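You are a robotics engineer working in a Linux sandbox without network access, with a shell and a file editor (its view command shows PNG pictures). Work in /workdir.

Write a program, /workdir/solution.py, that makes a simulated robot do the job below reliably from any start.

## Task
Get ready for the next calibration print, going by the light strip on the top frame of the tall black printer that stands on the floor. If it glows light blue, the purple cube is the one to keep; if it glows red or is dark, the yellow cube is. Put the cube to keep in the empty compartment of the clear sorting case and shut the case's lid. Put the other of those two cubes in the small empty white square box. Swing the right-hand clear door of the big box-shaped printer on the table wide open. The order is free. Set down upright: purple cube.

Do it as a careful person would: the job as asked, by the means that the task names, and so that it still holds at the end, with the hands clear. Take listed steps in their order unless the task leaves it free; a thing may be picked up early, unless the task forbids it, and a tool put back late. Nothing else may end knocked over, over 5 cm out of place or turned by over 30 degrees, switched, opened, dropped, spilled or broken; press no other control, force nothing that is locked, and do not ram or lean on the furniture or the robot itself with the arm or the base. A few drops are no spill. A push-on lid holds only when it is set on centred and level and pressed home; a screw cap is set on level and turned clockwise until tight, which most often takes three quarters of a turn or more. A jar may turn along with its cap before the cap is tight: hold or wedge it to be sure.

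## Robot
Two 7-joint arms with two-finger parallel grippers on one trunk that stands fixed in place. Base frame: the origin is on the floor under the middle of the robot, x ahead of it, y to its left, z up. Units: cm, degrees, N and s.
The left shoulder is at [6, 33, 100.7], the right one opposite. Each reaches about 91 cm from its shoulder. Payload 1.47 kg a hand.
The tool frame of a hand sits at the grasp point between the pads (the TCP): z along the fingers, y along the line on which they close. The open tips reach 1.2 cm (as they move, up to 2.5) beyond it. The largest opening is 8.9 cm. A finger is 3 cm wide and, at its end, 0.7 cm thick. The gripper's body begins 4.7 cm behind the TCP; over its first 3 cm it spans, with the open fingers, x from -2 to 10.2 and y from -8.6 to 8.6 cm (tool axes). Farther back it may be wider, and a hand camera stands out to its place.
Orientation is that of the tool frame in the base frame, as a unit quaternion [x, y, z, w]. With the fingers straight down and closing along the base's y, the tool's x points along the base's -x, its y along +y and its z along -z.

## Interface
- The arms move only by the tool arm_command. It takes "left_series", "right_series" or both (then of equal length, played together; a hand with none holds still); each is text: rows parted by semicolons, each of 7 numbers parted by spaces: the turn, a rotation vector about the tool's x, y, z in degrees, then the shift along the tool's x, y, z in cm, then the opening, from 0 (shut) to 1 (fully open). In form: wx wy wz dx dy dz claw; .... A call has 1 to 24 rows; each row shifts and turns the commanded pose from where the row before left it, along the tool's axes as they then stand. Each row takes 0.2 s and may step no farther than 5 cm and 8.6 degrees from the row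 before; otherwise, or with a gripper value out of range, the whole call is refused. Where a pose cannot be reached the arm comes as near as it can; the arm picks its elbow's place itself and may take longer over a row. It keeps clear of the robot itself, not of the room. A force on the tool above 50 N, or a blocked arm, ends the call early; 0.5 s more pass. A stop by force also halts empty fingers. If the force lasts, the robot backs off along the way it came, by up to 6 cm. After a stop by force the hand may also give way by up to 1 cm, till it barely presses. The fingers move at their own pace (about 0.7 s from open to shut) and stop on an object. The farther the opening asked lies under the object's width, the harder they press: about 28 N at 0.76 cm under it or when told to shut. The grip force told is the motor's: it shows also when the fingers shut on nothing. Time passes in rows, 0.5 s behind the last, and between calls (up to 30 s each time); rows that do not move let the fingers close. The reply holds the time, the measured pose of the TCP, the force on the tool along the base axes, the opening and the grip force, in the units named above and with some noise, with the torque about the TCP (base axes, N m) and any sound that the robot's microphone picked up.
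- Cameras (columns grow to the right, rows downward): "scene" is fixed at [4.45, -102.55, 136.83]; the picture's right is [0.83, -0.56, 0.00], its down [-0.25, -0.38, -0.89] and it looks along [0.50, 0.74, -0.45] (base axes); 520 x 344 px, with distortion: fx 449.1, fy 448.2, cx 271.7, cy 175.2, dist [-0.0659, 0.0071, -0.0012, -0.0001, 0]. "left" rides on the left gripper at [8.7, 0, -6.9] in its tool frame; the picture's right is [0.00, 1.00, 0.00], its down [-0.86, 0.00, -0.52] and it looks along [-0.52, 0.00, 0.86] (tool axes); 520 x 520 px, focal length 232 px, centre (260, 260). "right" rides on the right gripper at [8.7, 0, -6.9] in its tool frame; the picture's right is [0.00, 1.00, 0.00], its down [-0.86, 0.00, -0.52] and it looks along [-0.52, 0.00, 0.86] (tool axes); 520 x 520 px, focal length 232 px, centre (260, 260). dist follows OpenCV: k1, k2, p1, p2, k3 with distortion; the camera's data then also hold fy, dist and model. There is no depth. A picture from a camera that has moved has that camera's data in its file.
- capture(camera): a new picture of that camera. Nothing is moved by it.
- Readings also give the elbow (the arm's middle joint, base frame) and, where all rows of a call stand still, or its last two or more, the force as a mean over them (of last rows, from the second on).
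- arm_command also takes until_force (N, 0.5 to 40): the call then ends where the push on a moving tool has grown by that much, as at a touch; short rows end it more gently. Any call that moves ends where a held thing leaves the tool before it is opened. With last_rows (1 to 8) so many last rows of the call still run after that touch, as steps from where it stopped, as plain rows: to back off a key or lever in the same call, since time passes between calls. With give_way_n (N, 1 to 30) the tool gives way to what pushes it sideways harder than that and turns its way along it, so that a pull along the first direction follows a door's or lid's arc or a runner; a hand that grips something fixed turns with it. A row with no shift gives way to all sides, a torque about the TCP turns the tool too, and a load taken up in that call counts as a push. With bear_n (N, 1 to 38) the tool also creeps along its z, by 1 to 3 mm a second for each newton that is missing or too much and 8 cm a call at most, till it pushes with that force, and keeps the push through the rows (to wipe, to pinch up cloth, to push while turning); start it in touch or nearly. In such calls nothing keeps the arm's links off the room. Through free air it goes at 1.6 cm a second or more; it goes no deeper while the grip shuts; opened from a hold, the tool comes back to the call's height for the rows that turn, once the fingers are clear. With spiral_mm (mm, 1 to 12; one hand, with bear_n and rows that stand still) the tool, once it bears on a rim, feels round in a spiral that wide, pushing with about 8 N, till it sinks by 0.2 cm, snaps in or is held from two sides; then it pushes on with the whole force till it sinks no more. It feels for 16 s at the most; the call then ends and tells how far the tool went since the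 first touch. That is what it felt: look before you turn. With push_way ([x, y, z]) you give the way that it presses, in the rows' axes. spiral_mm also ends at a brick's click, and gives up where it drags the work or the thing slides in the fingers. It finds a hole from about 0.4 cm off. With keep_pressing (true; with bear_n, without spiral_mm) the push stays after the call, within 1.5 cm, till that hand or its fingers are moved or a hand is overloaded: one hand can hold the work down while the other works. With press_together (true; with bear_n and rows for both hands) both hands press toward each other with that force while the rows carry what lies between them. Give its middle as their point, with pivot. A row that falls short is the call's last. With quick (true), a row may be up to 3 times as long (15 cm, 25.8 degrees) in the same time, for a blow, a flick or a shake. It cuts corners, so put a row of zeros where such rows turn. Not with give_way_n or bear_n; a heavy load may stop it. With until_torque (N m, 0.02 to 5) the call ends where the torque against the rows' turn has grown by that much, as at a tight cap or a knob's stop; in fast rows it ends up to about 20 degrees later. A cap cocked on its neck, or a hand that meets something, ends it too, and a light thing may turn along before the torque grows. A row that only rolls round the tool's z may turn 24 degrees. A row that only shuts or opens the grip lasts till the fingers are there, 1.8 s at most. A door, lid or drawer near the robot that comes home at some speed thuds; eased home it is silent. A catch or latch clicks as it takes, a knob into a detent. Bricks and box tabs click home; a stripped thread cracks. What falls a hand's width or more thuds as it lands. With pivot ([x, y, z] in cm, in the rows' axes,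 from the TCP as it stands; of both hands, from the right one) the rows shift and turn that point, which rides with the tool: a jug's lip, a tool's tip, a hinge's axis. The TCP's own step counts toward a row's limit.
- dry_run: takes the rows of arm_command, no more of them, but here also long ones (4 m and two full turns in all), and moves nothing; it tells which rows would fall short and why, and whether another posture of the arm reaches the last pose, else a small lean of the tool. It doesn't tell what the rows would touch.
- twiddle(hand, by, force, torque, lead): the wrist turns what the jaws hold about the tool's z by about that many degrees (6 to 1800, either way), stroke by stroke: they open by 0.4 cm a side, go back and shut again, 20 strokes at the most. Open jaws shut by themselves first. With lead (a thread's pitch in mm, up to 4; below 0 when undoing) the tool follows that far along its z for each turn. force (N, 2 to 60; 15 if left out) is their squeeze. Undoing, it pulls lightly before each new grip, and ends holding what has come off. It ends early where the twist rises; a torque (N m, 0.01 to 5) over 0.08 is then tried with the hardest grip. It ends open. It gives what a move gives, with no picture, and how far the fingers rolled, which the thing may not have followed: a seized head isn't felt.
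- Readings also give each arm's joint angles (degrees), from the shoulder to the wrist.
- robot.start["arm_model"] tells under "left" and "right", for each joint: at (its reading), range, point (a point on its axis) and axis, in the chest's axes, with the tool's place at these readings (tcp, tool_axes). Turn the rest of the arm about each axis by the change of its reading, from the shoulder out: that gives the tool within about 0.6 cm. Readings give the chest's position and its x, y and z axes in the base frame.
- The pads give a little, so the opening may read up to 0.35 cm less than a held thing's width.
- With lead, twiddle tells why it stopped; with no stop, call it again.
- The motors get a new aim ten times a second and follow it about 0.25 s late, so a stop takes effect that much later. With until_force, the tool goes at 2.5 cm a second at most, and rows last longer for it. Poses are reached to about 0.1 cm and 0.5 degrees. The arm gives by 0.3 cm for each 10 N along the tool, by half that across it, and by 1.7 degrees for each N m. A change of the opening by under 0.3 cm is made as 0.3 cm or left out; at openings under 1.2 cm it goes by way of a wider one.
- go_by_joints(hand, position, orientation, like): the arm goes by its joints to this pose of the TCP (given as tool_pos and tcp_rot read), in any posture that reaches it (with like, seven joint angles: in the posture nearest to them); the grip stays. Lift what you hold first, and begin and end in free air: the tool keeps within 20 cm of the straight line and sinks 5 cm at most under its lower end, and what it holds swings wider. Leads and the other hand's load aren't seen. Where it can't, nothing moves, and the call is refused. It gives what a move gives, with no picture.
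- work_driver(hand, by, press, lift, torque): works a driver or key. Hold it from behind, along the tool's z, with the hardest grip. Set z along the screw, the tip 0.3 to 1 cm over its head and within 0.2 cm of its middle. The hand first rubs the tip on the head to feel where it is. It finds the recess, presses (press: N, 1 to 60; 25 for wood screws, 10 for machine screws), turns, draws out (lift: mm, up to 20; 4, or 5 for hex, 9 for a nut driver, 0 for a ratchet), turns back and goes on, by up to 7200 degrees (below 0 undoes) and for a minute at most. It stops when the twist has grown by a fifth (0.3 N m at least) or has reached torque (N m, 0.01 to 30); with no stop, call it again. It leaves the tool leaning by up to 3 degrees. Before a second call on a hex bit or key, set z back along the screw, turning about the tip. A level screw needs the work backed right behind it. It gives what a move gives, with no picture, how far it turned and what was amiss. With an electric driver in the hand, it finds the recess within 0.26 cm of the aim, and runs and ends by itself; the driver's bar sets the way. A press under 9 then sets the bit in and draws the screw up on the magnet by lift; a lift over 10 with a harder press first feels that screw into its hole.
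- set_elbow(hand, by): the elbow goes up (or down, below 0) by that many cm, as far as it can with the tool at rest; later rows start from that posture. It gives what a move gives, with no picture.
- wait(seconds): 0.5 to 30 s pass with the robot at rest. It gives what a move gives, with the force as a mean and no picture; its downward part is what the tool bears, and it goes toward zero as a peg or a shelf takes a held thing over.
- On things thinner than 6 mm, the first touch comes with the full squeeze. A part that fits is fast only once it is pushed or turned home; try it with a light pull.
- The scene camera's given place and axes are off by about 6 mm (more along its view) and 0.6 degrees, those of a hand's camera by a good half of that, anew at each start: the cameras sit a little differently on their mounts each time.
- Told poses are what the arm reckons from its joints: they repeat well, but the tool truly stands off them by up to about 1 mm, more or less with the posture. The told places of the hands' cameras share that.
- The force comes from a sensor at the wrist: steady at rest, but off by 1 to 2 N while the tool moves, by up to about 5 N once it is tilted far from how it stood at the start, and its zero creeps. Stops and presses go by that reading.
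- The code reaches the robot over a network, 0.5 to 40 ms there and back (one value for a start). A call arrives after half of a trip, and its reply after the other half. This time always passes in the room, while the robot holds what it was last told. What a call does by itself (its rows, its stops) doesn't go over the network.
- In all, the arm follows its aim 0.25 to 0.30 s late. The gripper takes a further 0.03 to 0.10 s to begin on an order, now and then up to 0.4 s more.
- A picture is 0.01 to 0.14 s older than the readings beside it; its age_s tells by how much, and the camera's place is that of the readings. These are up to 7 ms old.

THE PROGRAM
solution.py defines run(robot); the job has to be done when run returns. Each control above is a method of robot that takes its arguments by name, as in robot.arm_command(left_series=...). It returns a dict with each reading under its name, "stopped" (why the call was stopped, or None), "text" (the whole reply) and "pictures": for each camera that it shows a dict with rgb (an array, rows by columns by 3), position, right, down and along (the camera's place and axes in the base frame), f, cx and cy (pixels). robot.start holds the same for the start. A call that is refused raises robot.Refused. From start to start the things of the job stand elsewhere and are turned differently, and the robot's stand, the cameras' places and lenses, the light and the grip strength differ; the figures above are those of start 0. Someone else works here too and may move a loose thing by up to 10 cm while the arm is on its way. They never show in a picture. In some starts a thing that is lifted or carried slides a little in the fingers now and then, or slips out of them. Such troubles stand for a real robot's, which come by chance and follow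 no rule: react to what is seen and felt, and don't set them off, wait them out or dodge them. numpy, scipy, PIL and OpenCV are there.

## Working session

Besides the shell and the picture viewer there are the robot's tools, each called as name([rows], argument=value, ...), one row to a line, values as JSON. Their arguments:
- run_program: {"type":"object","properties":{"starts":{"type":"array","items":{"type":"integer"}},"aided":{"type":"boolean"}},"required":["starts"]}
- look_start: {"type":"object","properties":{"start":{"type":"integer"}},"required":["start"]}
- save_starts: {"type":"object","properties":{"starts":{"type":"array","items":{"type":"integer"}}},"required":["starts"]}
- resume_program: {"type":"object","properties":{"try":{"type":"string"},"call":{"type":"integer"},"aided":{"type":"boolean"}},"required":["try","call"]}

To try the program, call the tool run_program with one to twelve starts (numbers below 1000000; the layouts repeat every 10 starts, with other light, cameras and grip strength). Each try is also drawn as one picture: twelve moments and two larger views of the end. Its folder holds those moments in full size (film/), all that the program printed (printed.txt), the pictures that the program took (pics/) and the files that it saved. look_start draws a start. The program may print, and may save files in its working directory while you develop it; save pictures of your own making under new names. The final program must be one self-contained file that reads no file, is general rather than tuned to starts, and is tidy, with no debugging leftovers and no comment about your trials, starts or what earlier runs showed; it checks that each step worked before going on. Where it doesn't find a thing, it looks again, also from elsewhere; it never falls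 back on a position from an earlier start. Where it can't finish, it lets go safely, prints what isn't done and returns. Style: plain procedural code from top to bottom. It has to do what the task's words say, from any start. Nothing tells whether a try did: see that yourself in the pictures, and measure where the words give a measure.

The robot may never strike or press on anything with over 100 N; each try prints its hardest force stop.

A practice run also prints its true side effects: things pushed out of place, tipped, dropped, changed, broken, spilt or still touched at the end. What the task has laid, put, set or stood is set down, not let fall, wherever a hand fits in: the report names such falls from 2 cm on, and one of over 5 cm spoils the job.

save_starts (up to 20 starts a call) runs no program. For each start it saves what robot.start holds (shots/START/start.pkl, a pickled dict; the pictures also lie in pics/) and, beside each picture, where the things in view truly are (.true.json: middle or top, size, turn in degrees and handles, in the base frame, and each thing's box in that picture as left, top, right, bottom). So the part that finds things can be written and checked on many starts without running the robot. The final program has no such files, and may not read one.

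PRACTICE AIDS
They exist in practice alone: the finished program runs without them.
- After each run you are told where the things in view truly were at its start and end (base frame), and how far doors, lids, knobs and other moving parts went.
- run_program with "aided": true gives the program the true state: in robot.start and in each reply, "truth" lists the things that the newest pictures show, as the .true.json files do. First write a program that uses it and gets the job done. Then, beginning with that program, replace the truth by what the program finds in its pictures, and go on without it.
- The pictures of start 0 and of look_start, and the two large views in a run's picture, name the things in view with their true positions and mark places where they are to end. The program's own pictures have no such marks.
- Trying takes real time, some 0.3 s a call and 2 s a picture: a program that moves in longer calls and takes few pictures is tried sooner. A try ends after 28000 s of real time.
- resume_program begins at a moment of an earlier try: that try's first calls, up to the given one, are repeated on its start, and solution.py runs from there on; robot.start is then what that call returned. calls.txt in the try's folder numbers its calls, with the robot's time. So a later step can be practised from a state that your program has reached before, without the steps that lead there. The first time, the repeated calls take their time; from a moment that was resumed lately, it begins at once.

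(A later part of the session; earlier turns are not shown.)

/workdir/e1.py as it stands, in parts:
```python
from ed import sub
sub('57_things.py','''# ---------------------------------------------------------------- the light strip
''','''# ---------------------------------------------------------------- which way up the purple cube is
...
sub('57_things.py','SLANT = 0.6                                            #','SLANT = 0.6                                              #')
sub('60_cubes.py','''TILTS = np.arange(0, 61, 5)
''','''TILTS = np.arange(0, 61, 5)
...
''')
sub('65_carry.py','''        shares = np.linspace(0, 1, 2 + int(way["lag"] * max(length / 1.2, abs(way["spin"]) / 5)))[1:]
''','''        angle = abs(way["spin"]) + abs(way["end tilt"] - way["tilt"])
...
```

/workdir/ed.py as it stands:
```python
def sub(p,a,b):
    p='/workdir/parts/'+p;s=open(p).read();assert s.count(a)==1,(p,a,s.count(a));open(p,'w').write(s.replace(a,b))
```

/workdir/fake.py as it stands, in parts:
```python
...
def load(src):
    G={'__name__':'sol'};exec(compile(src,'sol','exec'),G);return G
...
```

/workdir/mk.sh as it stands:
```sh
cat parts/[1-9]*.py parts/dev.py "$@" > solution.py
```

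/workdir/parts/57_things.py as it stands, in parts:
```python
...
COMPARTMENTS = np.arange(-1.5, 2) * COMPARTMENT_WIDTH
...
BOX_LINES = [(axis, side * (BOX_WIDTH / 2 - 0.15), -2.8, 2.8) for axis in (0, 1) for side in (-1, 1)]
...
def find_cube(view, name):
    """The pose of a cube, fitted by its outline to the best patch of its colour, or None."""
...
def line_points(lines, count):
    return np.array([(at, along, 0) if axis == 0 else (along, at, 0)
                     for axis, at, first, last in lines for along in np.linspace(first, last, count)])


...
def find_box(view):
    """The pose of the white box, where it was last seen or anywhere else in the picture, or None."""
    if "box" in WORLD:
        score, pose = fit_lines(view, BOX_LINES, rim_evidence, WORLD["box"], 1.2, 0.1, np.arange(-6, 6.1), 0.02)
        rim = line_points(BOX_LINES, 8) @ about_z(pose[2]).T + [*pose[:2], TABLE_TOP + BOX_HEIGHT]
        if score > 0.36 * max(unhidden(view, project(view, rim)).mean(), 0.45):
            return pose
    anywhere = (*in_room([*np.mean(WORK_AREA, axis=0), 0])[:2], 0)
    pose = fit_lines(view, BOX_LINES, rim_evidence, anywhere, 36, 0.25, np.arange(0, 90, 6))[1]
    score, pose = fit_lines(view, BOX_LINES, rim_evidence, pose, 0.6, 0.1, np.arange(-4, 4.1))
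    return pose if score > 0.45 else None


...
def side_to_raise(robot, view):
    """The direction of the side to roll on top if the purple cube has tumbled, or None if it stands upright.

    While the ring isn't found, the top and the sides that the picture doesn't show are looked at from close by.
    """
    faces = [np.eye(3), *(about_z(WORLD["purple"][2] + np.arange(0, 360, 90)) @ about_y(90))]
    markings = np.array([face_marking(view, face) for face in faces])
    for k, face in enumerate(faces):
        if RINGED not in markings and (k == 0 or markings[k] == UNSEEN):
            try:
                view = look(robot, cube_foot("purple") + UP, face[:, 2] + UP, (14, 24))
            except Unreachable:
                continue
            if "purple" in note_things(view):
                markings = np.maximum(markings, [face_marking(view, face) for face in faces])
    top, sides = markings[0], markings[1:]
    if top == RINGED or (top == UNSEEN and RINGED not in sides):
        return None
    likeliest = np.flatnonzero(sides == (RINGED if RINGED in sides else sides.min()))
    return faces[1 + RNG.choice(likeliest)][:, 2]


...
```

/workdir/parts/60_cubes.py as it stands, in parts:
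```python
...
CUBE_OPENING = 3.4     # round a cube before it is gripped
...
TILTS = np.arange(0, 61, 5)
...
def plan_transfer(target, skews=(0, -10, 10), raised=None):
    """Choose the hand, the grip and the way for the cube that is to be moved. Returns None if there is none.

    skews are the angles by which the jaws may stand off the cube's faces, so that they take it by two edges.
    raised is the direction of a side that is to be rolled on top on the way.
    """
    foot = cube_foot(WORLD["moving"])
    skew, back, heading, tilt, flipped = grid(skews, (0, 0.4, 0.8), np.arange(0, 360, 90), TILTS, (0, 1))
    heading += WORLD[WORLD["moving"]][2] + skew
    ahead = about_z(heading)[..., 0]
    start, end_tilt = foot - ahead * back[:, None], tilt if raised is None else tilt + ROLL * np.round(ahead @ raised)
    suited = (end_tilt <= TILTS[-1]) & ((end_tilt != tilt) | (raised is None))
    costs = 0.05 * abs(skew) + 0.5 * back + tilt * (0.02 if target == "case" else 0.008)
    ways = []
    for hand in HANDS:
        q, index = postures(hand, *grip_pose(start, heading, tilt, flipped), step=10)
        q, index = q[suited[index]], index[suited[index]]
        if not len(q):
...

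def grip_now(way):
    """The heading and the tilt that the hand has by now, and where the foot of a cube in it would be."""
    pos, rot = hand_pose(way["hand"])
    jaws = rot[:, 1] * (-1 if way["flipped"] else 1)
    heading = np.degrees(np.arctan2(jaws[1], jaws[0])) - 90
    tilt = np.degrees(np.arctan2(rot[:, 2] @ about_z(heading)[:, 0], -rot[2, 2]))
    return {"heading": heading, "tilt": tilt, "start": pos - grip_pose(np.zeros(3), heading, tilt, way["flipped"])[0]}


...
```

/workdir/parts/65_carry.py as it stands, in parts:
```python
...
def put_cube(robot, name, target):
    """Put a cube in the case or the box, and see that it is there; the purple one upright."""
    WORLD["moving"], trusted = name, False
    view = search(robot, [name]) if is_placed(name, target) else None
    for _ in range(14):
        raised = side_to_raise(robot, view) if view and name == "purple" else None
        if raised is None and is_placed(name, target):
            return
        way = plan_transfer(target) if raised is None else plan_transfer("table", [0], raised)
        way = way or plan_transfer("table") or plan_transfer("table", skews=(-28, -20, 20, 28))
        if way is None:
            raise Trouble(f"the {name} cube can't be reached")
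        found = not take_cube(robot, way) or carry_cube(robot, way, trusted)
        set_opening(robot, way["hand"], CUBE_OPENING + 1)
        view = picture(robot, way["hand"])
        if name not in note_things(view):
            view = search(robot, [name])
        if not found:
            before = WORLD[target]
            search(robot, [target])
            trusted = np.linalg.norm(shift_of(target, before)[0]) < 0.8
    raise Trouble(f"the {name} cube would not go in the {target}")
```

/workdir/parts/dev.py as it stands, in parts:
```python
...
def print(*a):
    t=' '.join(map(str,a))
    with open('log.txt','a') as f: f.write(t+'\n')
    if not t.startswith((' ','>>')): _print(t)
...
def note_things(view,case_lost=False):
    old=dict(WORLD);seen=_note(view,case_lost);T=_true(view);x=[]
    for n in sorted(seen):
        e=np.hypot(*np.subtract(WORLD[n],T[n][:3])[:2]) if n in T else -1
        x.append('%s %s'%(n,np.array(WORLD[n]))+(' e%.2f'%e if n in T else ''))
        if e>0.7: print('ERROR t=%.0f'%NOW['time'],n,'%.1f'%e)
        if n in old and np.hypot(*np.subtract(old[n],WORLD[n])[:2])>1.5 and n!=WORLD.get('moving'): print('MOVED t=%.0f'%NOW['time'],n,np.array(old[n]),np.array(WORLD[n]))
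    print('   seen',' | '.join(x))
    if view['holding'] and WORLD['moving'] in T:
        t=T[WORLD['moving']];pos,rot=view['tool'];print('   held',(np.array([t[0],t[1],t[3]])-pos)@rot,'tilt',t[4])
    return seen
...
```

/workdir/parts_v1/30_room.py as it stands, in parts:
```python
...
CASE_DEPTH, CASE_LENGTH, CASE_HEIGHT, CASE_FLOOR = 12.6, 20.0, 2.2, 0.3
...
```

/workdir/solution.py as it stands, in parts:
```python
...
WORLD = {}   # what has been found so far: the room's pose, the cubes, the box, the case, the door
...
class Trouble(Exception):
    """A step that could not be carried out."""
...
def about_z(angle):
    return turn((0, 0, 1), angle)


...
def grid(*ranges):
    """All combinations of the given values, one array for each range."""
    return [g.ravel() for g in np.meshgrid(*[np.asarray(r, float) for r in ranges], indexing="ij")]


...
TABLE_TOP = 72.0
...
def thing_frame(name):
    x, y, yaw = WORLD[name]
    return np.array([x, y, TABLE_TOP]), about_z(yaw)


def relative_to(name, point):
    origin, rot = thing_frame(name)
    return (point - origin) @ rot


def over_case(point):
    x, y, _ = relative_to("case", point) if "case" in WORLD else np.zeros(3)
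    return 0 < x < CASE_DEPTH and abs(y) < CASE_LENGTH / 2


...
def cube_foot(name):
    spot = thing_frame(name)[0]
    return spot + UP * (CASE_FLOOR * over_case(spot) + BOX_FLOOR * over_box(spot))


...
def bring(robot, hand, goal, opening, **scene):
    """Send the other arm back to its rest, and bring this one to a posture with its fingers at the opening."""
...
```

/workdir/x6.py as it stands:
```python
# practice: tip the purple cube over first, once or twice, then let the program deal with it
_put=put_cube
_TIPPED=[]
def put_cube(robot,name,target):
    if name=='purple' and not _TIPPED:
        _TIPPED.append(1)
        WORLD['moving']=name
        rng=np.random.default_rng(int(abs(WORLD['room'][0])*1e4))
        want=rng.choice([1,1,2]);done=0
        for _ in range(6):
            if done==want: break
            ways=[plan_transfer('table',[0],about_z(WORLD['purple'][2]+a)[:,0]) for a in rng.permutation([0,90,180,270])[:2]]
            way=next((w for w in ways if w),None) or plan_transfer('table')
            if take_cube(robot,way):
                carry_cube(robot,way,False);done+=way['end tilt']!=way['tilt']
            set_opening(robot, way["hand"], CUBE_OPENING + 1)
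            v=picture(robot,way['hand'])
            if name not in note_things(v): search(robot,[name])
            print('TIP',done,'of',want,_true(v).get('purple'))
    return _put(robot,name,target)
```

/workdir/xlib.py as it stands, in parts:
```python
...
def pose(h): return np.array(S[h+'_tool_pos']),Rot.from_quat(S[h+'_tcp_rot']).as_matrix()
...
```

View /workdir/v/fb.png

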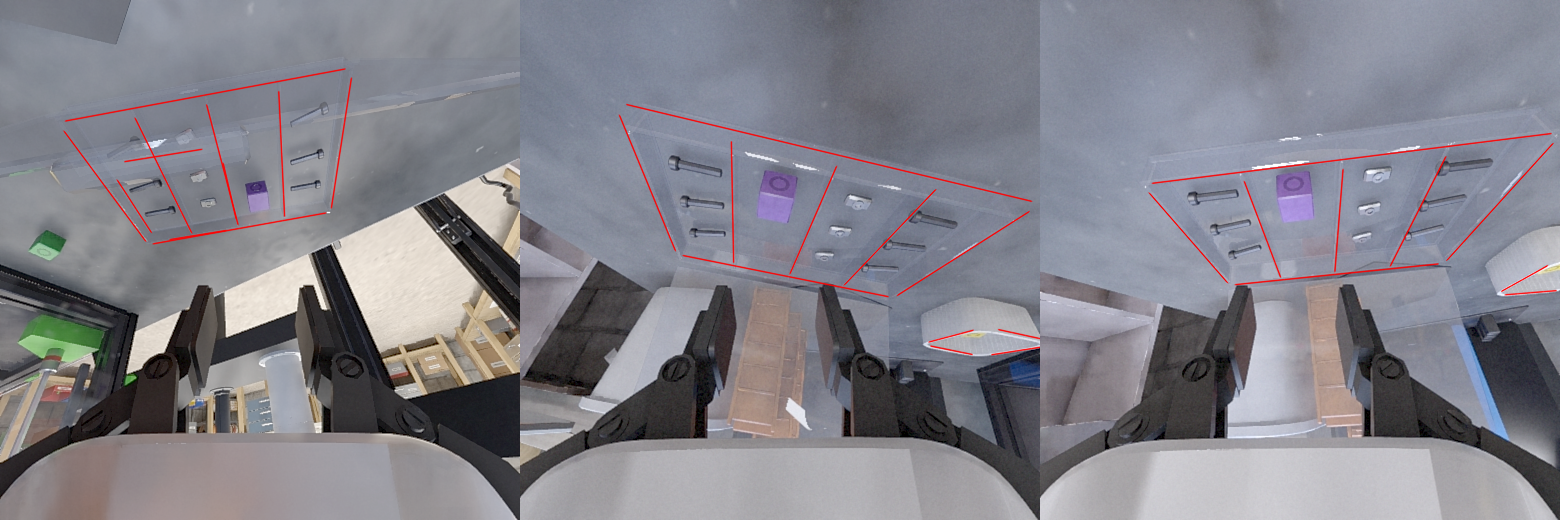

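```bash
cd /workdir; cat > e2.py <<'E'
from ed import sub
sub('57_things.py','''            if "purple" in note_things(view):
                markings =''','''            pose = find_cube(view, "purple")
            if pose:
                WORLD["purple"] = pose
                markings =''')
sub('57_things.py','''    return pose if score > 0.45 else None
''','''    rim = line_points(BOX_LINES, 3) @ about_z(pose[2]).T + [*pose[:2], TABLE_TOP]
    return pose if score > 0.45 and sum(map(over_case, rim)) < 3 else None
''')
sub('60_cubes.py','''    foot = cube_foot(WORLD["moving"])
    skew, back, heading, tilt, flipped = grid(skews, (0, 0.4, 0.8), np.arange(0, 360, 90), TILTS, (0, 1))
    heading += WORLD[WORLD["moving"]][2] + skew
''','''    foot, headings, backs = cube_foot(WORLD["moving"]), WORLD[WORLD["moving"]][2] + np.arange(0, 360, 90), (0, 0.4, 0.8)
    if over_case(foot):   # the fingers only fit in the middle of a compartment, closing along its length
        foot = foot + thing_frame("case")[1][:, 1] * min(COMPARTMENTS - relative_to("case", foot)[1], key=abs)
        headings, skews, backs = WORLD["case"][2] + np.array([-90, 90]), [0], [0]
    skew, back, heading, tilt, flipped = grid(skews, backs, headings, TILTS, (0, 1))
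    heading += skew
''')
sub('65_carry.py','''        way = plan_transfer(target) if raised is None else plan_transfer("table", [0], raised)
        way = way or plan_transfer("table") or plan_transfer("table", skews=(-28, -20, 20, 28))
        if way is None:
            raise Trouble(f"the {name} cube can't be reached")
''','''        way = next_transfer(target, raised)
''')
sub('65_carry.py','for _ in range(14):','for _ in range(10):')
sub('60_cubes.py','''def grip_now(way):''','''def next_transfer(target, raised):
    """Plan the cube's way to its target, or the roll that it needs first; failing that, to a handier place."""
    way = None
    if not over_case(cube_foot(WORLD["moving"])):
        way = plan_transfer(target) if raised is None else plan_transfer("table", [0], raised)
    way = way or plan_transfer("table") or plan_transfer("table", skews=(-28, -20, 20, 28))
    if way is None:
        raise Trouble(f"the {WORLD['moving']} cube can't be reached")
    return way


def grip_now(way):''')
E
python e2.py; cat >> x6.py <<'E'
_take=take_cube
def take_cube(robot,way):
    if way['target']=='case' and len(_TIPPED)==1:
        _TIPPED.append(1)
        if int(abs(WORLD['room'][0])*1e5)%3:
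            print('natural flow');bring(robot, way['hand'], way["above"], CUBE_OPENING, close=True);return False
    return _take(robot,way)
E
sed -i "s/if e>0.7: print('ERROR/if e>1.0: print('ERROR/" parts/dev.py; sh mk.sh x6.py; python -c "
import fake
G=fake.load(open('solution.py').read());print('ok')"
```

```text
ok
```

run_program(starts=[100,103,105,106], aided=true)

```text
start 100: the program ran to its end; ended at 310 s after 164 calls; force stops 0; side effects: none; picture: runs/022_start100/film.png
truly, at the start (base frame, cm): test cube middle [63.4, -29.2, 73.1], turned -94.0 degrees; sorting case compartment top [67.5, -50.8, 72.3], turned -114.0 degrees; sorting case lid middle [75.4, -51.6, 81.0], turned to 100.0 degrees (shut 0.0, open 170.0); test cube middle [67.0, -32.4, 73.0], turned -3.0 degrees; mould box middle [86.3, -32.1, 73.8], turned -116.0 degrees; cube printer right door middle [54.1, -1.0, 103.7], turned to 0.0 degrees (shut 0.0, open 120.0); cube printer left door middle [54.1, 27.7, 103.7], turned to 0.0 degrees (shut 0.0, open 120.0); delta printer plug middle [49.0, -66.6, 115.9], turned -150.0 degrees
truly, at the end (base frame, cm): test cube middle [64.7, -49.6, 73.3], turned -113.0 degrees; sorting case compartment top [67.5, -50.8, 72.3], turned -114.0 degrees; sorting case lid middle [68.3, -48.4, 74.5], turned to 0.9 degrees (shut 0.0, open 170.0); test cube middle [86.3, -32.3, 73.4], turned -15.0 degrees; mould box middle [86.3, -32.1, 73.8], turned -116.0 degrees; cube printer right door middle [38.8, -23.1, 103.7], turned to 114.9 degrees (shut 0.0, open 120.0); cube printer left door middle [54.1, 27.7, 103.7], turned to 0.0 degrees (shut 0.0, open 120.0); delta printer plug middle [49.0, -66.6, 115.9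], turned -150.0 degrees; hanging socket bar middle [50.5, -69.0, 124.5], turned -150.0 degrees
truly, parts that move: sorting case lid turns from 0 (shut) to 170 (open) degrees: 100 at the start, 0.6 to 100 on the way, 0.9 at the end; cube printer right door turns from 0 (shut) to 120 (open) degrees: 0 at the start, 0 to 114.9 on the way, 114.9 at the end; cube printer left door turns from 0 (shut) to 120 (open) degrees: 0 at the start, 0 to 0 on the way, 0 at the end; cube printer bed slides from -40 (shut) to 340 (open) mm: 0.1 at the start, 0.1 to 0.1 on the way, 0.1 at the end
The light strip is light blue, so the purple cube is the one to keep.
STOP t=115 stopped in row 5 (right hand): the held thing left the tool; the commanded pose is now the measured one
TIP 1 of 2 (58.1, -30.3, -138.0, 73.0, 90)
STOP t=148 stopped in row 4 (right hand): the held thing left the tool; the commanded pose is now the measured one
TIP 2 of 2 (54.7, -33.7, -108.0, 73.1, 0)
natural flow
The job is done.

start 103: the program ran to its end; ended at 385 s after 205 calls; force stops 0; side effects: none; picture: runs/022_start103/film.png
truly, at the start (base frame, cm): test cube middle [68.0, -37.9, 73.1], turned 52.0 degrees; sorting case compartment top [57.5, -55.8, 72.3], turned -114.0 degrees; sorting case lid middle [65.4, -56.6, 81.0], turned to 100.0 degrees (shut 0.0, open 170.0); test cube middle [68.9, -31.7, 73.0], turned -29.0 degrees; mould box middle [77.2, -37.2, 73.8], turned 20.0 degrees; cube printer right door middle [44.1, -5.9, 103.7], turned to 0.0 degrees (shut 0.0, open 120.0); delta printer plug middle [39.0, -71.6, 115.9], turned -150.0 degrees; hanging socket bar middle [40.5, -74.0, 124.5], turned -150.0 degrees; cube printer left door middle [44.1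, 22.7, 103.7], turned to 0.0 degrees (shut 0.0, open 120.0)
truly, at the end (base frame, cm): test cube middle [54.3, -54.5, 73.3], turned -24.0 degrees; sorting case compartment top [57.4, -55.7, 72.3], turned -114.0 degrees; sorting case lid middle [58.1, -53.4, 74.5], turned to 0.9 degrees (shut 0.0, open 170.0); test cube middle [77.4, -37.2, 73.4], turned -60.0 degrees; mould box middle [77.2, -37.2, 73.8], turned 20.0 degrees; cube printer right door middle [28.8, -28.2, 103.7], turned to 115.4 degrees (shut 0.0, open 120.0); cube printer left door middle [44.1, 22.7, 103.7], turned to 0.0 degrees (shut 0.0, open 120.0); delta printer plug middle [39.0, -71.6, 115.9], turned -150.0 degrees; hanging socket bar middle [40.5, -74.0, 124.5], turned -150.0 degrees
truly, parts that move: sorting case lid turns from 0 (shut) to 170 (open) degrees: 100 at the start, 0.5 to 100 on the way, 0.9 at the end; cube printer right door turns from 0 (shut) to 120 (open) degrees: 0 at the start, 0 to 115.5 on the way, 115.4 at the end; cube printer left door turns from 0 (shut) to 120 (open) degrees: 0 at the start, 0 to 0 on the way, 0 at the end; cube printer bed slides from -40 (shut) to 340 (open) mm: 0.1 at the start, 0.1 to 0.1 on the way, 0.1 at the end
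The light strip is light blue, so the purple cube is the one to keep.
TIP 1 of 1 (45.7, -37.9, 180.0, 73.0, 90)
natural flow
The job is done.

start 105: the program ran to its end; ended at 375 s after 196 calls; force stops 0; side effects: none; picture: runs/022_start105/film.png
truly, at the start (base frame, cm): test cube middle [79.2, -22.2, 73.1], turned -26.0 degrees; sorting case compartment top [72.5, -50.8, 72.3], turned -114.0 degrees; sorting case lid middle [80.4, -51.6, 81.0], turned to 100.0 degrees (shut 0.0, open 170.0); test cube middle [84.6, -23.8, 73.0], turned 124.0 degrees; mould box middle [91.9, -34.5, 73.8], turned -98.0 degrees; cube printer right door middle [59.1, -1.0, 103.7], turned to 0.0 degrees (shut 0.0, open 120.0); delta printer plug middle [54.0, -66.6, 115.9], turned -150.0 degrees; hanging socket bar middle [55.5, -69.0, 124.5], turned -150.0 degrees; cube printer left door middle [59.1, 27.7, 103.7], turned to 0.0 degrees (shut 0.0, open 120.0)
truly, at the end (base frame, cm): test cube middle [69.8, -49.5, 73.3], turned -24.0 degrees; sorting case compartment top [72.6, -50.7, 72.3], turned -114.0 degrees; sorting case lid middle [73.4, -48.3, 74.5], turned to 0.9 degrees (shut 0.0, open 170.0); cube printer right door middle [43.9, -23.3, 103.7], turned to 115.6 degrees (shut 0.0, open 120.0); cube printer left door middle [59.1, 27.7, 103.7], turned to 0.0 degrees (shut 0.0, open 120.0); delta printer plug middle [54.0, -66.6, 115.9], turned -150.0 degrees; hanging socket bar middle [55.5, -69.0, 124.5], turned -150.0 degrees
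truly, parts that move: sorting case lid turns from 0 (shut) to 170 (open) degrees: 100 at the start, 0.5 to 100 on the way, 0.9 at the end; cube printer right door turns from 0 (shut) to 120 (open) degrees: 0 at the start, 0 to 115.6 on the way, 115.6 at the end; cube printer left door turns from 0 (shut) to 120 (open) degrees: 0 at the start, 0 to 0 on the way, 0 at the end; cube printer bed slides from -40 (shut) to 340 (open) mm: 0.1 at the start, 0.1 to 0.1 on the way, 0.1 at the end
The light strip is light blue, so the purple cube is the one to keep.
TIP 1 of 1 (61.1, -42.3, 1.0, 73.0, 90)
natural flow
SEARCH t=252 ['case']
The job is done.

start 106: the program ran to its end; ended at 369 s after 187 calls; force stops 0; side effects: none; picture: runs/022_start106/film.png
truly, at the start (base frame, cm): test cube middle [61.3, -27.2, 73.1], turned -112.0 degrees; sorting case compartment top [67.5, -45.8, 72.3], turned -114.0 degrees; sorting case lid middle [75.4, -46.6, 81.0], turned to 100.0 degrees (shut 0.0, open 170.0); test cube middle [80.1, -27.2, 73.0], turned -18.0 degrees; mould box middle [84.1, -19.9, 73.8], turned 96.0 degrees; cube printer right door middle [54.1, 4.1, 103.7], turned to 0.0 degrees (shut 0.0, open 120.0); delta printer plug middle [49.0, -61.6, 115.9], turned -150.0 degrees; hanging socket bar middle [50.5, -64.0, 124.5], turned -150.0 degrees; cube printer left door middle [54.1, 32.7, 103.7], turned to 0.0 degrees (shut 0.0, open 120.0)
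truly, at the end (base frame, cm): test cube middle [64.7, -44.1, 73.3], turned -22.0 degrees; sorting case compartment top [67.5, -45.4, 72.3], turned -113.0 degrees; sorting case lid middle [68.2, -43.0, 74.5], turned to 0.9 degrees (shut 0.0, open 170.0); test cube middle [83.8, -20.4, 73.4], turned -45.0 degrees; mould box middle [84.1, -19.9, 73.8], turned 95.0 degrees; cube printer right door middle [39.0, -18.6, 103.7], turned to 117.0 degrees (shut 0.0, open 120.0); cube printer left door middle [54.1, 32.7, 103.7], turned to 0.0 degrees (shut 0.0, open 120.0); delta printer plug middle [49.0, -61.6, 115.9], turned -150.0 degrees; hanging socket bar middle [50.5, -64.0, 124.5], turned -150.0 degrees
truly, parts that move: sorting case lid turns from 0 (shut) to 170 (open) degrees: 100 at the start, 0.5 to 100 on the way, 0.9 at the end; cube printer right door turns from 0 (shut) to 120 (open) degrees: 0 at the start, 0 to 117 on the way, 117 at the end; cube printer left door turns from 0 (shut) to 120 (open) degrees: 0 at the start, 0 to 0 on the way, 0 at the end; cube printer bed slides from -40 (shut) to 340 (open) mm: 0.1 at the start, 0.1 to 0.1 on the way, 0.1 at the end
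The light strip is light blue, so the purple cube is the one to keep.
TIP 1 of 1 (56.3, -27.7, -35.0, 73.0, 90)
natural flow
The job is done.
```

```bash
cd /workdir; for s in 103 105 106; do echo == $s; awk '/natural flow/,/plan_lid_push/' runs/022_start$s/log.txt | grep "side_to_raise \|plan_transfer\|take_cube \|held\|carry_cube " | sed "s/{'score'.*'tilt': /tilt /;s/'flipped.*//" | cut -c1-120; done; sed -i 's/if int(abs(WORLD\[.room.\]\[0\])\*1e5)%3:/if False:/' x6.py; tail -7 x6.py; sh mk.sh x6.py
```

```text
== 103
>> side_to_raise [] [ 1.   -0.01  0.  ] 2.6s
>> plan_transfer ['table'] tilt (35.0), 'end tilt': (-25.0), 
>> take_cube [] True 0.9s
>> carry_cube [] True 1.0s
>> side_to_raise [] None 0.0s
>> plan_transfer ['case'] tilt (0.0), 'end tilt': (0.0), 
>> take_cube [] True 1.0s
   held [0.08 0.01 1.88] tilt 0
>> carry_cube [] True 1.7s
>> side_to_raise [] None 0.0s
== 105
>> side_to_raise [] [-0.01  1.    0.  ] 1.3s
>> plan_transfer ['table'] tilt (10.0), 'end tilt': (-50.0), 
>> take_cube [] True 0.9s
>> carry_cube [] True 0.9s
>> side_to_raise [] None 0.0s
>> plan_transfer ['case'] tilt (5.0), 'end tilt': (5.0), 
>> take_cube [] True 1.0s
   held [-0.1   0.04  1.91] tilt 1
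>> carry_cube [] True 1.6s
>> side_to_raise [] None 0.0s
== 106
>> side_to_raise [] [ 0.05 -1.    0.  ] 1.6s
>> plan_transfer ['table'] tilt (40.0), 'end tilt': (-20.0), 
>> take_cube [] True 1.2s
>> carry_cube [] True 1.1s
>> side_to_raise [] None 0.0s
>> plan_transfer ['case'] tilt (0.0), 'end tilt': (0.0), 
>> take_cube [] True 1.0s
   held [ 0.44 -0.09  1.93] tilt 0
>> carry_cube [] True 1.3s
>> side_to_raise [] None 0.0s
_take=take_cube
def take_cube(robot,way):
    if way['target']=='case' and len(_TIPPED)==1:
        _TIPPED.append(1)
        if False:
            print('natural flow');bring(robot, way['hand'], way["above"], CUBE_OPENING, close=True);return False
    return _take(robot,way)
```

run_program(starts=[102,107,108,109], aided=true)

```text
start 102: the program ran to its end; ended at 776 s after 422 calls; force stops 0; side effects: none; picture: runs/023_start102/film.png
truly, at the start (base frame, cm): test cube middle [58.6, 52.7, 73.1], turned 7.0 degrees; sorting case compartment top [73.0, 43.7, 72.3], turned -69.0 degrees; sorting case lid middle [79.2, 48.7, 81.0], turned to 100.0 degrees (shut 0.0, open 170.0); test cube middle [53.6, 62.7, 73.0], turned -168.0 degrees; mould box middle [69.1, 72.3, 73.8], turned 166.0 degrees; cube printer right door middle [28.3, 69.4, 103.7], turned to 0.0 degrees (shut 0.0, open 120.0); delta printer plug middle [71.1, 19.5, 115.9], turned -105.0 degrees
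truly, at the end (base frame, cm): test cube middle [70.2, 42.4, 73.3], turned 22.0 degrees; sorting case compartment top [73.1, 43.7, 72.3], turned -69.0 degrees; sorting case lid middle [72.0, 45.9, 74.5], turned to 0.9 degrees (shut 0.0, open 170.0); test cube middle [69.2, 72.2, 73.4], turned 165.0 degrees; mould box middle [69.1, 72.3, 73.8], turned 166.0 degrees; cube printer right door middle [33.7, 42.7, 103.7], turned to 117.3 degrees (shut 0.0, open 120.0); delta printer plug middle [71.1, 19.5, 115.9], turned -105.0 degrees; hanging socket bar middle [73.9, 18.8, 124.5], turned -105.0 degrees; printer manual middle [74.3, -41.7, 95.3], turned -33.0 degrees
truly, parts that move: sorting case lid turns from 0 (shut) to 170 (open) degrees: 100 at the start, 0.6 to 100 on the way, 0.9 at the end; cube printer right door turns from 0 (shut) to 120 (open) degrees: 0 at the start, 0 to 117.4 on the way, 117.3 at the end; cube printer left door turns from 0 (shut) to 120 (open) degrees: 0 at the start, 0 to 0 on the way, 0 at the end; cube printer print head slides from 0 (shut) to 360 (open) mm: -0 at the start, -0 to -0 on the way, -0 at the end; delta printer left carriage slides from -110 (shut) to 320 (open) mm: -0 at the start, -0 to -0 on the way, -0 at the end; delta printer left yoke turns from -60 (shut) to 60 (open) degrees: -0 at the start, -0 to -0 on the way, -0 at the end; cube printer bed slides from -40 (shut) to 340 (open) mm: 0.1 at the start, 0.1 to 0.1 on the way, 0.1 at the end
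The light strip is light blue, so the purple cube is the one to keep.
TIP 1 of 2 (52.1, 48.7, -51.0, 73.0, 90)
TIP 2 of 2 (52.7, 48.6, 44.0, 73.1, 180)
The job is done.

start 107: the program ran to its end; ended at 458 s after 247 calls; force stops 0; side effects: none; picture: runs/023_start107/film.png
truly, at the start (base frame, cm): test cube middle [71.5, -27.0, 73.1], turned -154.0 degrees; sorting case compartment top [67.5, -45.8, 72.3], turned -114.0 degrees; sorting case lid middle [75.4, -46.6, 81.0], turned to 100.0 degrees (shut 0.0, open 170.0); test cube middle [66.4, -25.5, 73.0], turned -76.0 degrees; mould box middle [86.9, -25.8, 73.8], turned 26.0 degrees; cube printer right door middle [54.1, 4.0, 103.7], turned to 0.0 degrees (shut 0.0, open 120.0); delta printer plug middle [49.0, -61.6, 115.9], turned -150.0 degrees; hanging socket bar middle [50.5, -64.0, 124.5], turned -150.0 degrees; cube printer left door middle [54.1, 32.7, 103.7], turned to 0.0 degrees (shut 0.0, open 120.0)
truly, at the end (base frame, cm): test cube middle [64.6, -44.3, 73.3], turned 156.0 degrees; sorting case compartment top [67.4, -45.8, 72.3], turned -114.0 degrees; sorting case lid middle [68.2, -43.4, 74.5], turned to 0.9 degrees (shut 0.0, open 170.0); test cube middle [87.6, -25.5, 73.4], turned -60.0 degrees; mould box middle [86.9, -25.8, 73.8], turned 26.0 degrees; cube printer right door middle [38.9, -18.3, 103.7], turned to 115.6 degrees (shut 0.0, open 120.0); cube printer left door middle [54.1, 32.7, 103.7], turned to 0.0 degrees (shut 0.0, open 120.0); delta printer plug middle [49.0, -61.6, 115.9], turned -150.0 degrees; hanging socket bar middle [50.5, -64.0, 124.5], turned -150.0 degrees
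truly, parts that move: sorting case lid turns from 0 (shut) to 170 (open) degrees: 100 at the start, 0.7 to 100 on the way, 0.9 at the end; cube printer right door turns from 0 (shut) to 120 (open) degrees: 0 at the start, 0 to 115.6 on the way, 115.6 at the end; cube printer left door turns from 0 (shut) to 120 (open) degrees: 0 at the start, 0 to 0 on the way, 0 at the end; cube printer bed slides from -40 (shut) to 340 (open) mm: 0.1 at the start, 0.1 to 0.1 on the way, 0.1 at the end
The light strip is light blue, so the purple cube is the one to keep.
TIP 1 of 1 (56.4, -25.0, 0.0, 73.0, 90)
The job is done.

start 108: the program ran to its end; ended at 601 s after 315 calls; force stops 0; side effects: none; picture: runs/023_start108/film.png
truly, at the start (base frame, cm): test cube middle [69.2, -26.9, 73.1], turned 76.0 degrees; sorting case compartment top [67.5, -45.8, 72.3], turned -114.0 degrees; sorting case lid middle [75.4, -46.6, 81.0], turned to 100.0 degrees (shut 0.0, open 170.0); test cube middle [64.4, -26.2, 73.0], turned 58.0 degrees; mould box middle [87.7, -22.7, 73.8], turned 115.0 degrees; cube printer right door middle [54.1, 4.1, 103.7], turned to 0.0 degrees (shut 0.0, open 120.0); delta printer plug middle [49.0, -61.6, 115.9], turned -150.0 degrees; hanging socket bar middle [50.5, -64.0, 124.5], turned -150.0 degrees; cube printer left door middle [54.1, 32.7, 103.7], turned to 0.0 degrees (shut 0.0, open 120.0)
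truly, at the end (base frame, cm): test cube middle [64.3, -44.4, 73.3], turned -24.0 degrees; sorting case compartment top [67.4, -45.7, 72.3], turned -115.0 degrees; sorting case lid middle [68.2, -43.3, 74.5], turned to 0.8 degrees (shut 0.0, open 170.0); test cube middle [87.7, -22.7, 73.4], turned 14.0 degrees; mould box middle [87.7, -22.7, 73.8], turned 115.0 degrees; cube printer right door middle [38.8, -18.2, 103.7], turned to 115.2 degrees (shut 0.0, open 120.0); cube printer left door middle [54.1, 32.7, 103.7], turned to 0.0 degrees (shut 0.0, open 120.0); hanging socket bar middle [50.5, -64.0, 124.5], turned -150.0 degrees
truly, parts that move: sorting case lid turns from 0 (shut) to 170 (open) degrees: 100 at the start, 0.5 to 100.1 on the way, 0.8 at the end; cube printer right door turns from 0 (shut) to 120 (open) degrees: 0 at the start, 0 to 115.2 on the way, 115.2 at the end; cube printer left door turns from 0 (shut) to 120 (open) degrees: 0 at the start, 0 to 0 on the way, 0 at the end; cube printer bed slides from -40 (shut) to 340 (open) mm: 0.1 at the start, 0.1 to 0.1 on the way, 0.1 at the end
The light strip is light blue, so the purple cube is the one to keep.
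SEARCH t=112 ['box']
TIP 1 of 2 (59.1, -24.8, 90.0, 73.0, 90)
ERROR t=265 green 2.5
MOVED t=265 green [ 71.75 -23.36   0.22] [ 69.46 -23.21   2.95]
TIP 2 of 2 (56.8, -24.9, 180.0, 73.0, 90)
ERROR t=282 green 2.5
MOVED t=442 green [ 69.46 -23.21   2.95] [ 72.   -22.78  88.82]
The job is done.

start 109: the program ran to its end; ended at 769 s after 420 calls; force stops 0; side effects: none; picture: runs/023_start109/film.png
truly, at the start (base frame, cm): test cube middle [61.2, -32.1, 73.1], turned 33.0 degrees; sorting case compartment top [67.5, -50.8, 72.3], turned -114.0 degrees; sorting case lid middle [75.4, -51.6, 81.0], turned to 100.0 degrees (shut 0.0, open 170.0); test cube middle [68.9, -24.2, 73.0], turned -33.0 degrees; mould box middle [83.8, -30.1, 73.8], turned 177.0 degrees; cube printer right door middle [54.1, -1.0, 103.7], turned to 0.0 degrees (shut 0.0, open 120.0); delta printer plug middle [49.0, -66.6, 115.9], turned -150.0 degrees; hanging socket bar middle [50.5, -69.0, 124.5], turned -150.0 degrees; cube printer left door middle [54.1, 27.7, 103.7], turned to 0.0 degrees (shut 0.0, open 120.0)
truly, at the end (base frame, cm): test cube middle [64.0, -49.6, 73.3], turned -21.0 degrees; sorting case compartment top [67.7, -50.5, 72.3], turned -111.0 degrees; sorting case lid middle [68.4, -48.1, 74.5], turned to 0.8 degrees (shut 0.0, open 170.0); test cube middle [84.5, -29.6, 73.4], turned -60.0 degrees; mould box middle [83.8, -30.1, 73.8], turned 177.0 degrees; cube printer right door middle [38.9, -23.4, 103.7], turned to 116.0 degrees (shut 0.0, open 120.0); cube printer left door middle [54.1, 27.7, 103.7], turned to 0.0 degrees (shut 0.0, open 120.0); delta printer plug middle [49.0, -66.6, 115.9], turned -150.0 degrees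; hanging socket bar middle [50.5, -69.0, 124.5], turned -150.0 degrees
truly, parts that move: sorting case lid turns from 0 (shut) to 170 (open) degrees: 100 at the start, 0.7 to 100.2 on the way, 0.8 at the end; cube printer right door turns from 0 (shut) to 120 (open) degrees: 0 at the start, 0 to 116 on the way, 116 at the end; cube printer left door turns from 0 (shut) to 120 (open) degrees: 0 at the start, 0 to 0 on the way, 0 at the end; delta printer left carriage slides from -110 (shut) to 320 (open) mm: -0 at the start, -0 to -0 on the way, -0 at the end; cube printer print head slides from 0 (shut) to 360 (open) mm: -0 at the start, -0 to -0 on the way, -0 at the end; cube printer bed slides from -40 (shut) to 340 (open) mm: 0.1 at the start, 0.1 to 0.1 on the way, 0.1 at the end
The light strip is light blue, so the purple cube is the one to keep.
TIP 1 of 1 (55.4, -36.0, -180.0, 73.0, 90)
The job is done.
```

```bash
cd /workdir; for s in 102 108 109; do echo == $s; awk '/TIP/{f=1} f' runs/023_start$s/log.txt | awk '/plan_lid_push/{exit} 1' | grep "TIP\|side_to_raise \|plan_transfer\|take_cube \|held\|carry_cube " | sed "s/{'score'.*'tilt': /tilt /;s/'flipped.*//;s/>> //;s/ [0-9.]*s$//" | cut -c1-120 | tr '\n' ';' ; echo; done; grep -B4 "ERROR t=265" runs/023_start108/log.txt | cut -c1-200
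```

```text
== 102
TIP 1 of 2 (52.1, 48.7, -51.0, 73.0, 90);plan_transfer ['table'] tilt (10.0), 'end tilt': (-50.0), ;plan_transfer ['table'] tilt (10.0), 'end tilt': (-50.0), ;take_cube [] True;carry_cube [] True;TIP 2 of 2 (52.7, 48.6, 44.0, 73.1, 180);plan_transfer ['case'] tilt (0.0), 'end tilt': (0.0), ;take_cube [] True;   held [-0.06  0.02  1.77] tilt 180;carry_cube [] True;side_to_raise [] [0.93 0.36 0.  ];plan_transfer ['table'] tilt (0.0), 'end tilt': (0.0), ;take_cube [] False;side_to_raise [] [0.93 0.36 0.  ];plan_transfer ['table'] tilt (15.0), 'end tilt': (15.0), ;take_cube [] True;carry_cube [] True;side_to_raise [] [-0.69 -0.72  0.  ];plan_transfer ['table'] tilt (25.0), 'end tilt': (-35.0), ;take_cube [] True;carry_cube [] True;side_to_raise [] [-0.7   0.71  0.  ];plan_transfer ['table'] tilt (10.0), 'end tilt': (-50.0), ;take_cube [] True;carry_cube [] True;side_to_raise [] None;plan_transfer ['case'] tilt (5.0), 'end tilt': (5.0), ;take_cube [] True;   held [-0.05  0.03  2.04] tilt 0;carry_cube [] True;side_to_raise [] None;
== 108
TIP 1 of 2 (59.1, -24.8, 90.0, 73.0, 90);plan_transfer ['table'] tilt (5.0), 'end tilt': (-55.0), ;plan_transfer ['table'] tilt (35.0), 'end tilt': (-25.0), ;take_cube [] True;carry_cube [] True;TIP 2 of 2 (56.8, -24.9, 180.0, 73.0, 90);plan_transfer ['case'] tilt (0.0), 'end tilt': (0.0), ;take_cube [] True;   held [-0.4  -0.11  1.87] tilt 90;carry_cube [] True;side_to_raise [] [0.41 0.91 0.  ];plan_transfer ['table'] tilt (0.0), 'end tilt': (0.0), ;take_cube [] False;side_to_raise [] [0.39 0.92 0.  ];plan_transfer ['table'] tilt (10.0), 'end tilt': (10.0), ;take_cube [] True;carry_cube [] True;side_to_raise [] [-0.  1.  0.];plan_transfer ['table'] tilt (0.0), 'end tilt': (60.0), ;take_cube [] True;carry_cube [] True;side_to_raise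 [] None;plan_transfer ['case'] tilt (0.0), 'end tilt': (0.0), ;take_cube [] True;   held [-0.17  0.03  1.83] tilt 0;carry_cube [] True;side_to_raise [] None;
== 109
TIP 1 of 1 (55.4, -36.0, -180.0, 73.0, 90);plan_transfer ['case'] tilt (5.0), 'end tilt': (5.0), ;take_cube [] True;   held [-0.07 -0.01  2.07] tilt 90;carry_cube [] True;side_to_raise [] [ 0.91 -0.41  0.  ];plan_transfer ['table'] tilt (5.0), 'end tilt': (5.0), ;take_cube [] False;side_to_raise [] [ 0.91 -0.41  0.  ];plan_transfer ['table'] tilt (0.0), 'end tilt': (0.0), ;take_cube [] False;side_to_raise [] [ 0.91 -0.41  0.  ];plan_transfer ['table'] tilt (0.0), 'end tilt': (0.0), ;take_cube [] False;side_to_raise [] [ 0.91 -0.42  0.  ];plan_transfer ['table'] tilt (0.0), 'end tilt': (0.0), ;take_cube [] False;side_to_raise [] [ 0.92 -0.4   0.  ];plan_transfer ['table'] tilt (0.0), 'end tilt': (0.0), ;take_cube [] False;side_to_raise [] [ 0.91 -0.42  0.  ];plan_transfer ['table'] tilt (10.0), 'end tilt': (10.0), ;take_cube [] True;carry_cube [] True;side_to_raise [] [1.   0.01 0.  ];plan_transfer ['table'] tilt (35.0), 'end tilt': (-25.0), ;take_cube [] True;carry_cube [] True;side_to_raise [] None;plan_transfer ['case'] tilt (0.0), 'end tilt': (0.0), ;take_cube [] True;   held [-0.07  0.    2.24] tilt 1;carry_cube [] True;side_to_raise [] None;
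>> carry_cube [] True 1.0s
  t=264.7 arm r [ 55.43 -24.95  79.38] -18 42 37 147 24 -66 155 F [0.7, -0.2, -0.1] o 4.41 g 0.0 rows 1   
  picture 15 right ['put_cube', 'attempt']
>> track_case [] None 0.2s
ERROR t=265 green 2.5
```

```bash
cd /workdir; awk '/TIP 1/{f=1} f' runs/023_start109/log.txt | awk '/side_to_raise \[/{n++} n==2||n==3' | grep -v "go_\|track_case" | cut -c1-210 | head -60
```

```text
>> side_to_raise [] [ 0.91 -0.41  0.  ] 1.8s
>> plan_transfer ['table'] {'score': (4.72), 'hand': 'right', 'target': 'table', 'start': ([ 64.53, -49.67,  72.3 ]), 'heading': (66.23), 'tilt': (0.0), 'end tilt': (0.0), 'flipped': (0.0), 'back': (0.0), 'cost
  t=287.2 arm r [ 66.24 -48.98  88.34] -16 51 5 51 -4 91 16 F [0.1, 0.0, -0.2] o 3.39 g 0.1 rows 1   
  t=290.9 arm r [ 65.05 -46.95  94.98] -15 46 5 50 -4 98 18 F [0.2, -0.3, -0.1] o 3.39 g 0.0 rows 15 {'until_force': 12}  
  t=298.8 arm r [ 64.54 -49.77  79.38] -20 38 5 92 -4 49 100 F [-0.2, 0.0, -0.1] o 3.39 g 0.0 rows 17 {'until_force': 12}  
  picture 23 right ['take_cube', 'g']
   seen case [ 73.92 -51.1  156.73] e0.28 | purple [ 64.35 -49.59  65.64] e0.18
  t=300.4 arm r [ 64.25 -49.65  79.71] -21 37 6 93 -4 49 100 F [0.0, -0.1, -0.1] o 3.39 g 0.1 rows 1   
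  t=303.0 arm r [ 64.31 -49.77  77.02] -20 40 5 92 -4 47 101 F [0.0, -0.3, -0.2] o 3.39 g 0.0 rows 10 {'until_force': 4}  
  t=306.3 arm r [ 64.33 -49.74  75.84] -20 41 5 93 -4 45 100 F [0.0, -0.2, 0.4] o 3.39 g 0.2 rows 16 {'until_force': 2.5} row 14 (right hand): the force on the tool changed by as much as was asked 
  t=307.0 arm r [ 64.33 -49.74  75.84] -20 41 5 93 -4 45 100 F [-0.3, 0.1, 0.3] o 3.39 g 0.1 rows 1   
  t=309.0 arm r [ 64.31 -49.76  79.69] -20 37 5 92 -3 49 100 F [-0.2, -0.1, -0.4] o 3.39 g 0.0 rows 7   
>> take_cube [] False 1.0s
  t=310.0 arm r [ 64.32 -49.76  79.68] -20 37 5 92 -3 49 100 F [-0.1, -0.1, -0.2] o 4.41 g 0.0 rows 1   
  picture 24 right ['put_cube', 'put_cube']
   seen case [ 73.97 -51.23 156.23] e0.26 | green [ 71.85 -28.09   5.82] | purple [ 64.38 -49.59  65.87] e0.15
  t=314.7 arm r [ 64.43 -45.96  86.35] -17 30 5 92 -3 56 103 F [-0.3, 0.0, -0.3] o 4.41 g 0.0 rows 16 {'until_force': 12}  
  picture 25 right ['look', 'side_to_raise']
  picture 26 right ['look', 'side_to_raise']
  picture 27 right ['look', 'side_to_raise']
  picture 28 right ['look', 'side_to_raise']
>> side_to_raise [] [ 0.91 -0.41  0.  ] 1.9s
>> plan_transfer ['table'] {'score': (4.7), 'hand': 'right', 'target': 'table', 'start': ([ 64.46, -49.75,  72.3 ]), 'heading': (66.23), 'tilt': (0.0), 'end tilt': (0.0), 'flipped': (0.0), 'back': (0.0), 'cost'
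  t=340.3 arm r [ 66.07 -50.57  88.68] -32 56 33 49 -20 94 28 F [-0.2, 0.2, -0.2] o 3.39 g 0.2 rows 1   
  t=344.3 arm r [ 64.75 -43.33  92.88] -32 45 35 62 -16 91 35 F [0.0, -0.1, -0.3] o 3.39 g 0.1 rows 17 {'until_force': 12}  
  t=351.3 arm r [ 64.52 -49.69  79.42] -29 39 16 92 -14 50 106 F [-0.1, 0.0, -0.1] o 3.39 g 0.1 rows 17 {'until_force': 12}  
  picture 29 right ['take_cube', 'g']
   seen case [ 74.01 -51.14 156.73] e0.19 | purple [ 64.4  -49.6  -24.95] e0.14
  t=352.8 arm r [ 64.28 -49.79  79.72] -29 38 16 93 -13 50 107 F [-0.2, 0.0, -0.4] o 3.39 g 0.1 rows 1   
  t=355.6 arm r [ 64.33 -49.84  77.  ] -29 41 15 92 -13 47 108 F [-0.3, -0.1, -0.3] o 3.39 g 0.1 rows 10 {'until_force': 4}  
  t=358.6 arm r [ 64.27 -49.83  75.86] -29 43 16 92 -15 46 108 F [-0.2, -0.1, 0.4] o 3.39 g 0.1 rows 16 {'until_force': 2.5} row 13 (right hand): the force on the tool changed by as much as was asked 
  t=359.4 arm r [ 64.27 -49.82  75.87] -29 42 16 92 -15 46 108 F [-0.2, 0.0, 0.2] o 3.39 g 0.1 rows 1   
  t=361.4 arm r [ 64.26 -49.79  79.74] -30 38 17 92 -13 50 107 F [-0.3, -0.2, -0.4] o 3.39 g 0.1 rows 7   
>> take_cube [] False 1.0s
  t=362.3 arm r [ 64.26 -49.79  79.74] -30 38 17 92 -13 50 107 F [-0.2, -0.2, -0.4] o 4.41 g 0.1 rows 1   
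  picture 30 right ['put_cube', 'put_cube']
   seen case [ 73.97 -51.23 156.23] e0.26 | green [ 71.85 -28.09   5.82] | purple [ 64.36 -49.6  -24.81] e0.17
  t=366.7 arm r [ 63.81 -48.17  86.42] -29 31 18 92 -10 57 107 F [0.1, -0.4, -0.3] o 4.41 g 0.1 rows 14 {'until_force': 12}  
  picture 31 right ['look', 'side_to_raise']
  t=378.4 arm r [ 65.45 -52.54  87.38] -17 56 -6 45 10 95 -28 F [-0.4, -0.1, -0.1] o 4.41 g 0.0 rows 18 {'until_force': 12}  
  picture 32 right ['look', 'side_to_raise']
```

```bash
cd /workdir; cat > e3.py <<'E'
from ed import sub
sub('60_cubes.py','''        foot = foot + thing_frame("case")[1][:, 1] * min(COMPARTMENTS - relative_to("case", foot)[1], key=abs)
''','''        x, y, _ = relative_to("case", foot)
        foot = foot + thing_frame("case")[1] @ [np.clip(CASE_DEPTH / 2 - x, -0.3, 0.3), min(COMPARTMENTS - y, key=abs), 0]
''')
E
python e3.py; cat > x7.py <<'E'
_read=read_strip
def read_strip(robot):
    _read(robot);WORLD['strip']='red'
E
sh mk.sh x7.py
```

```text
(no output)
```

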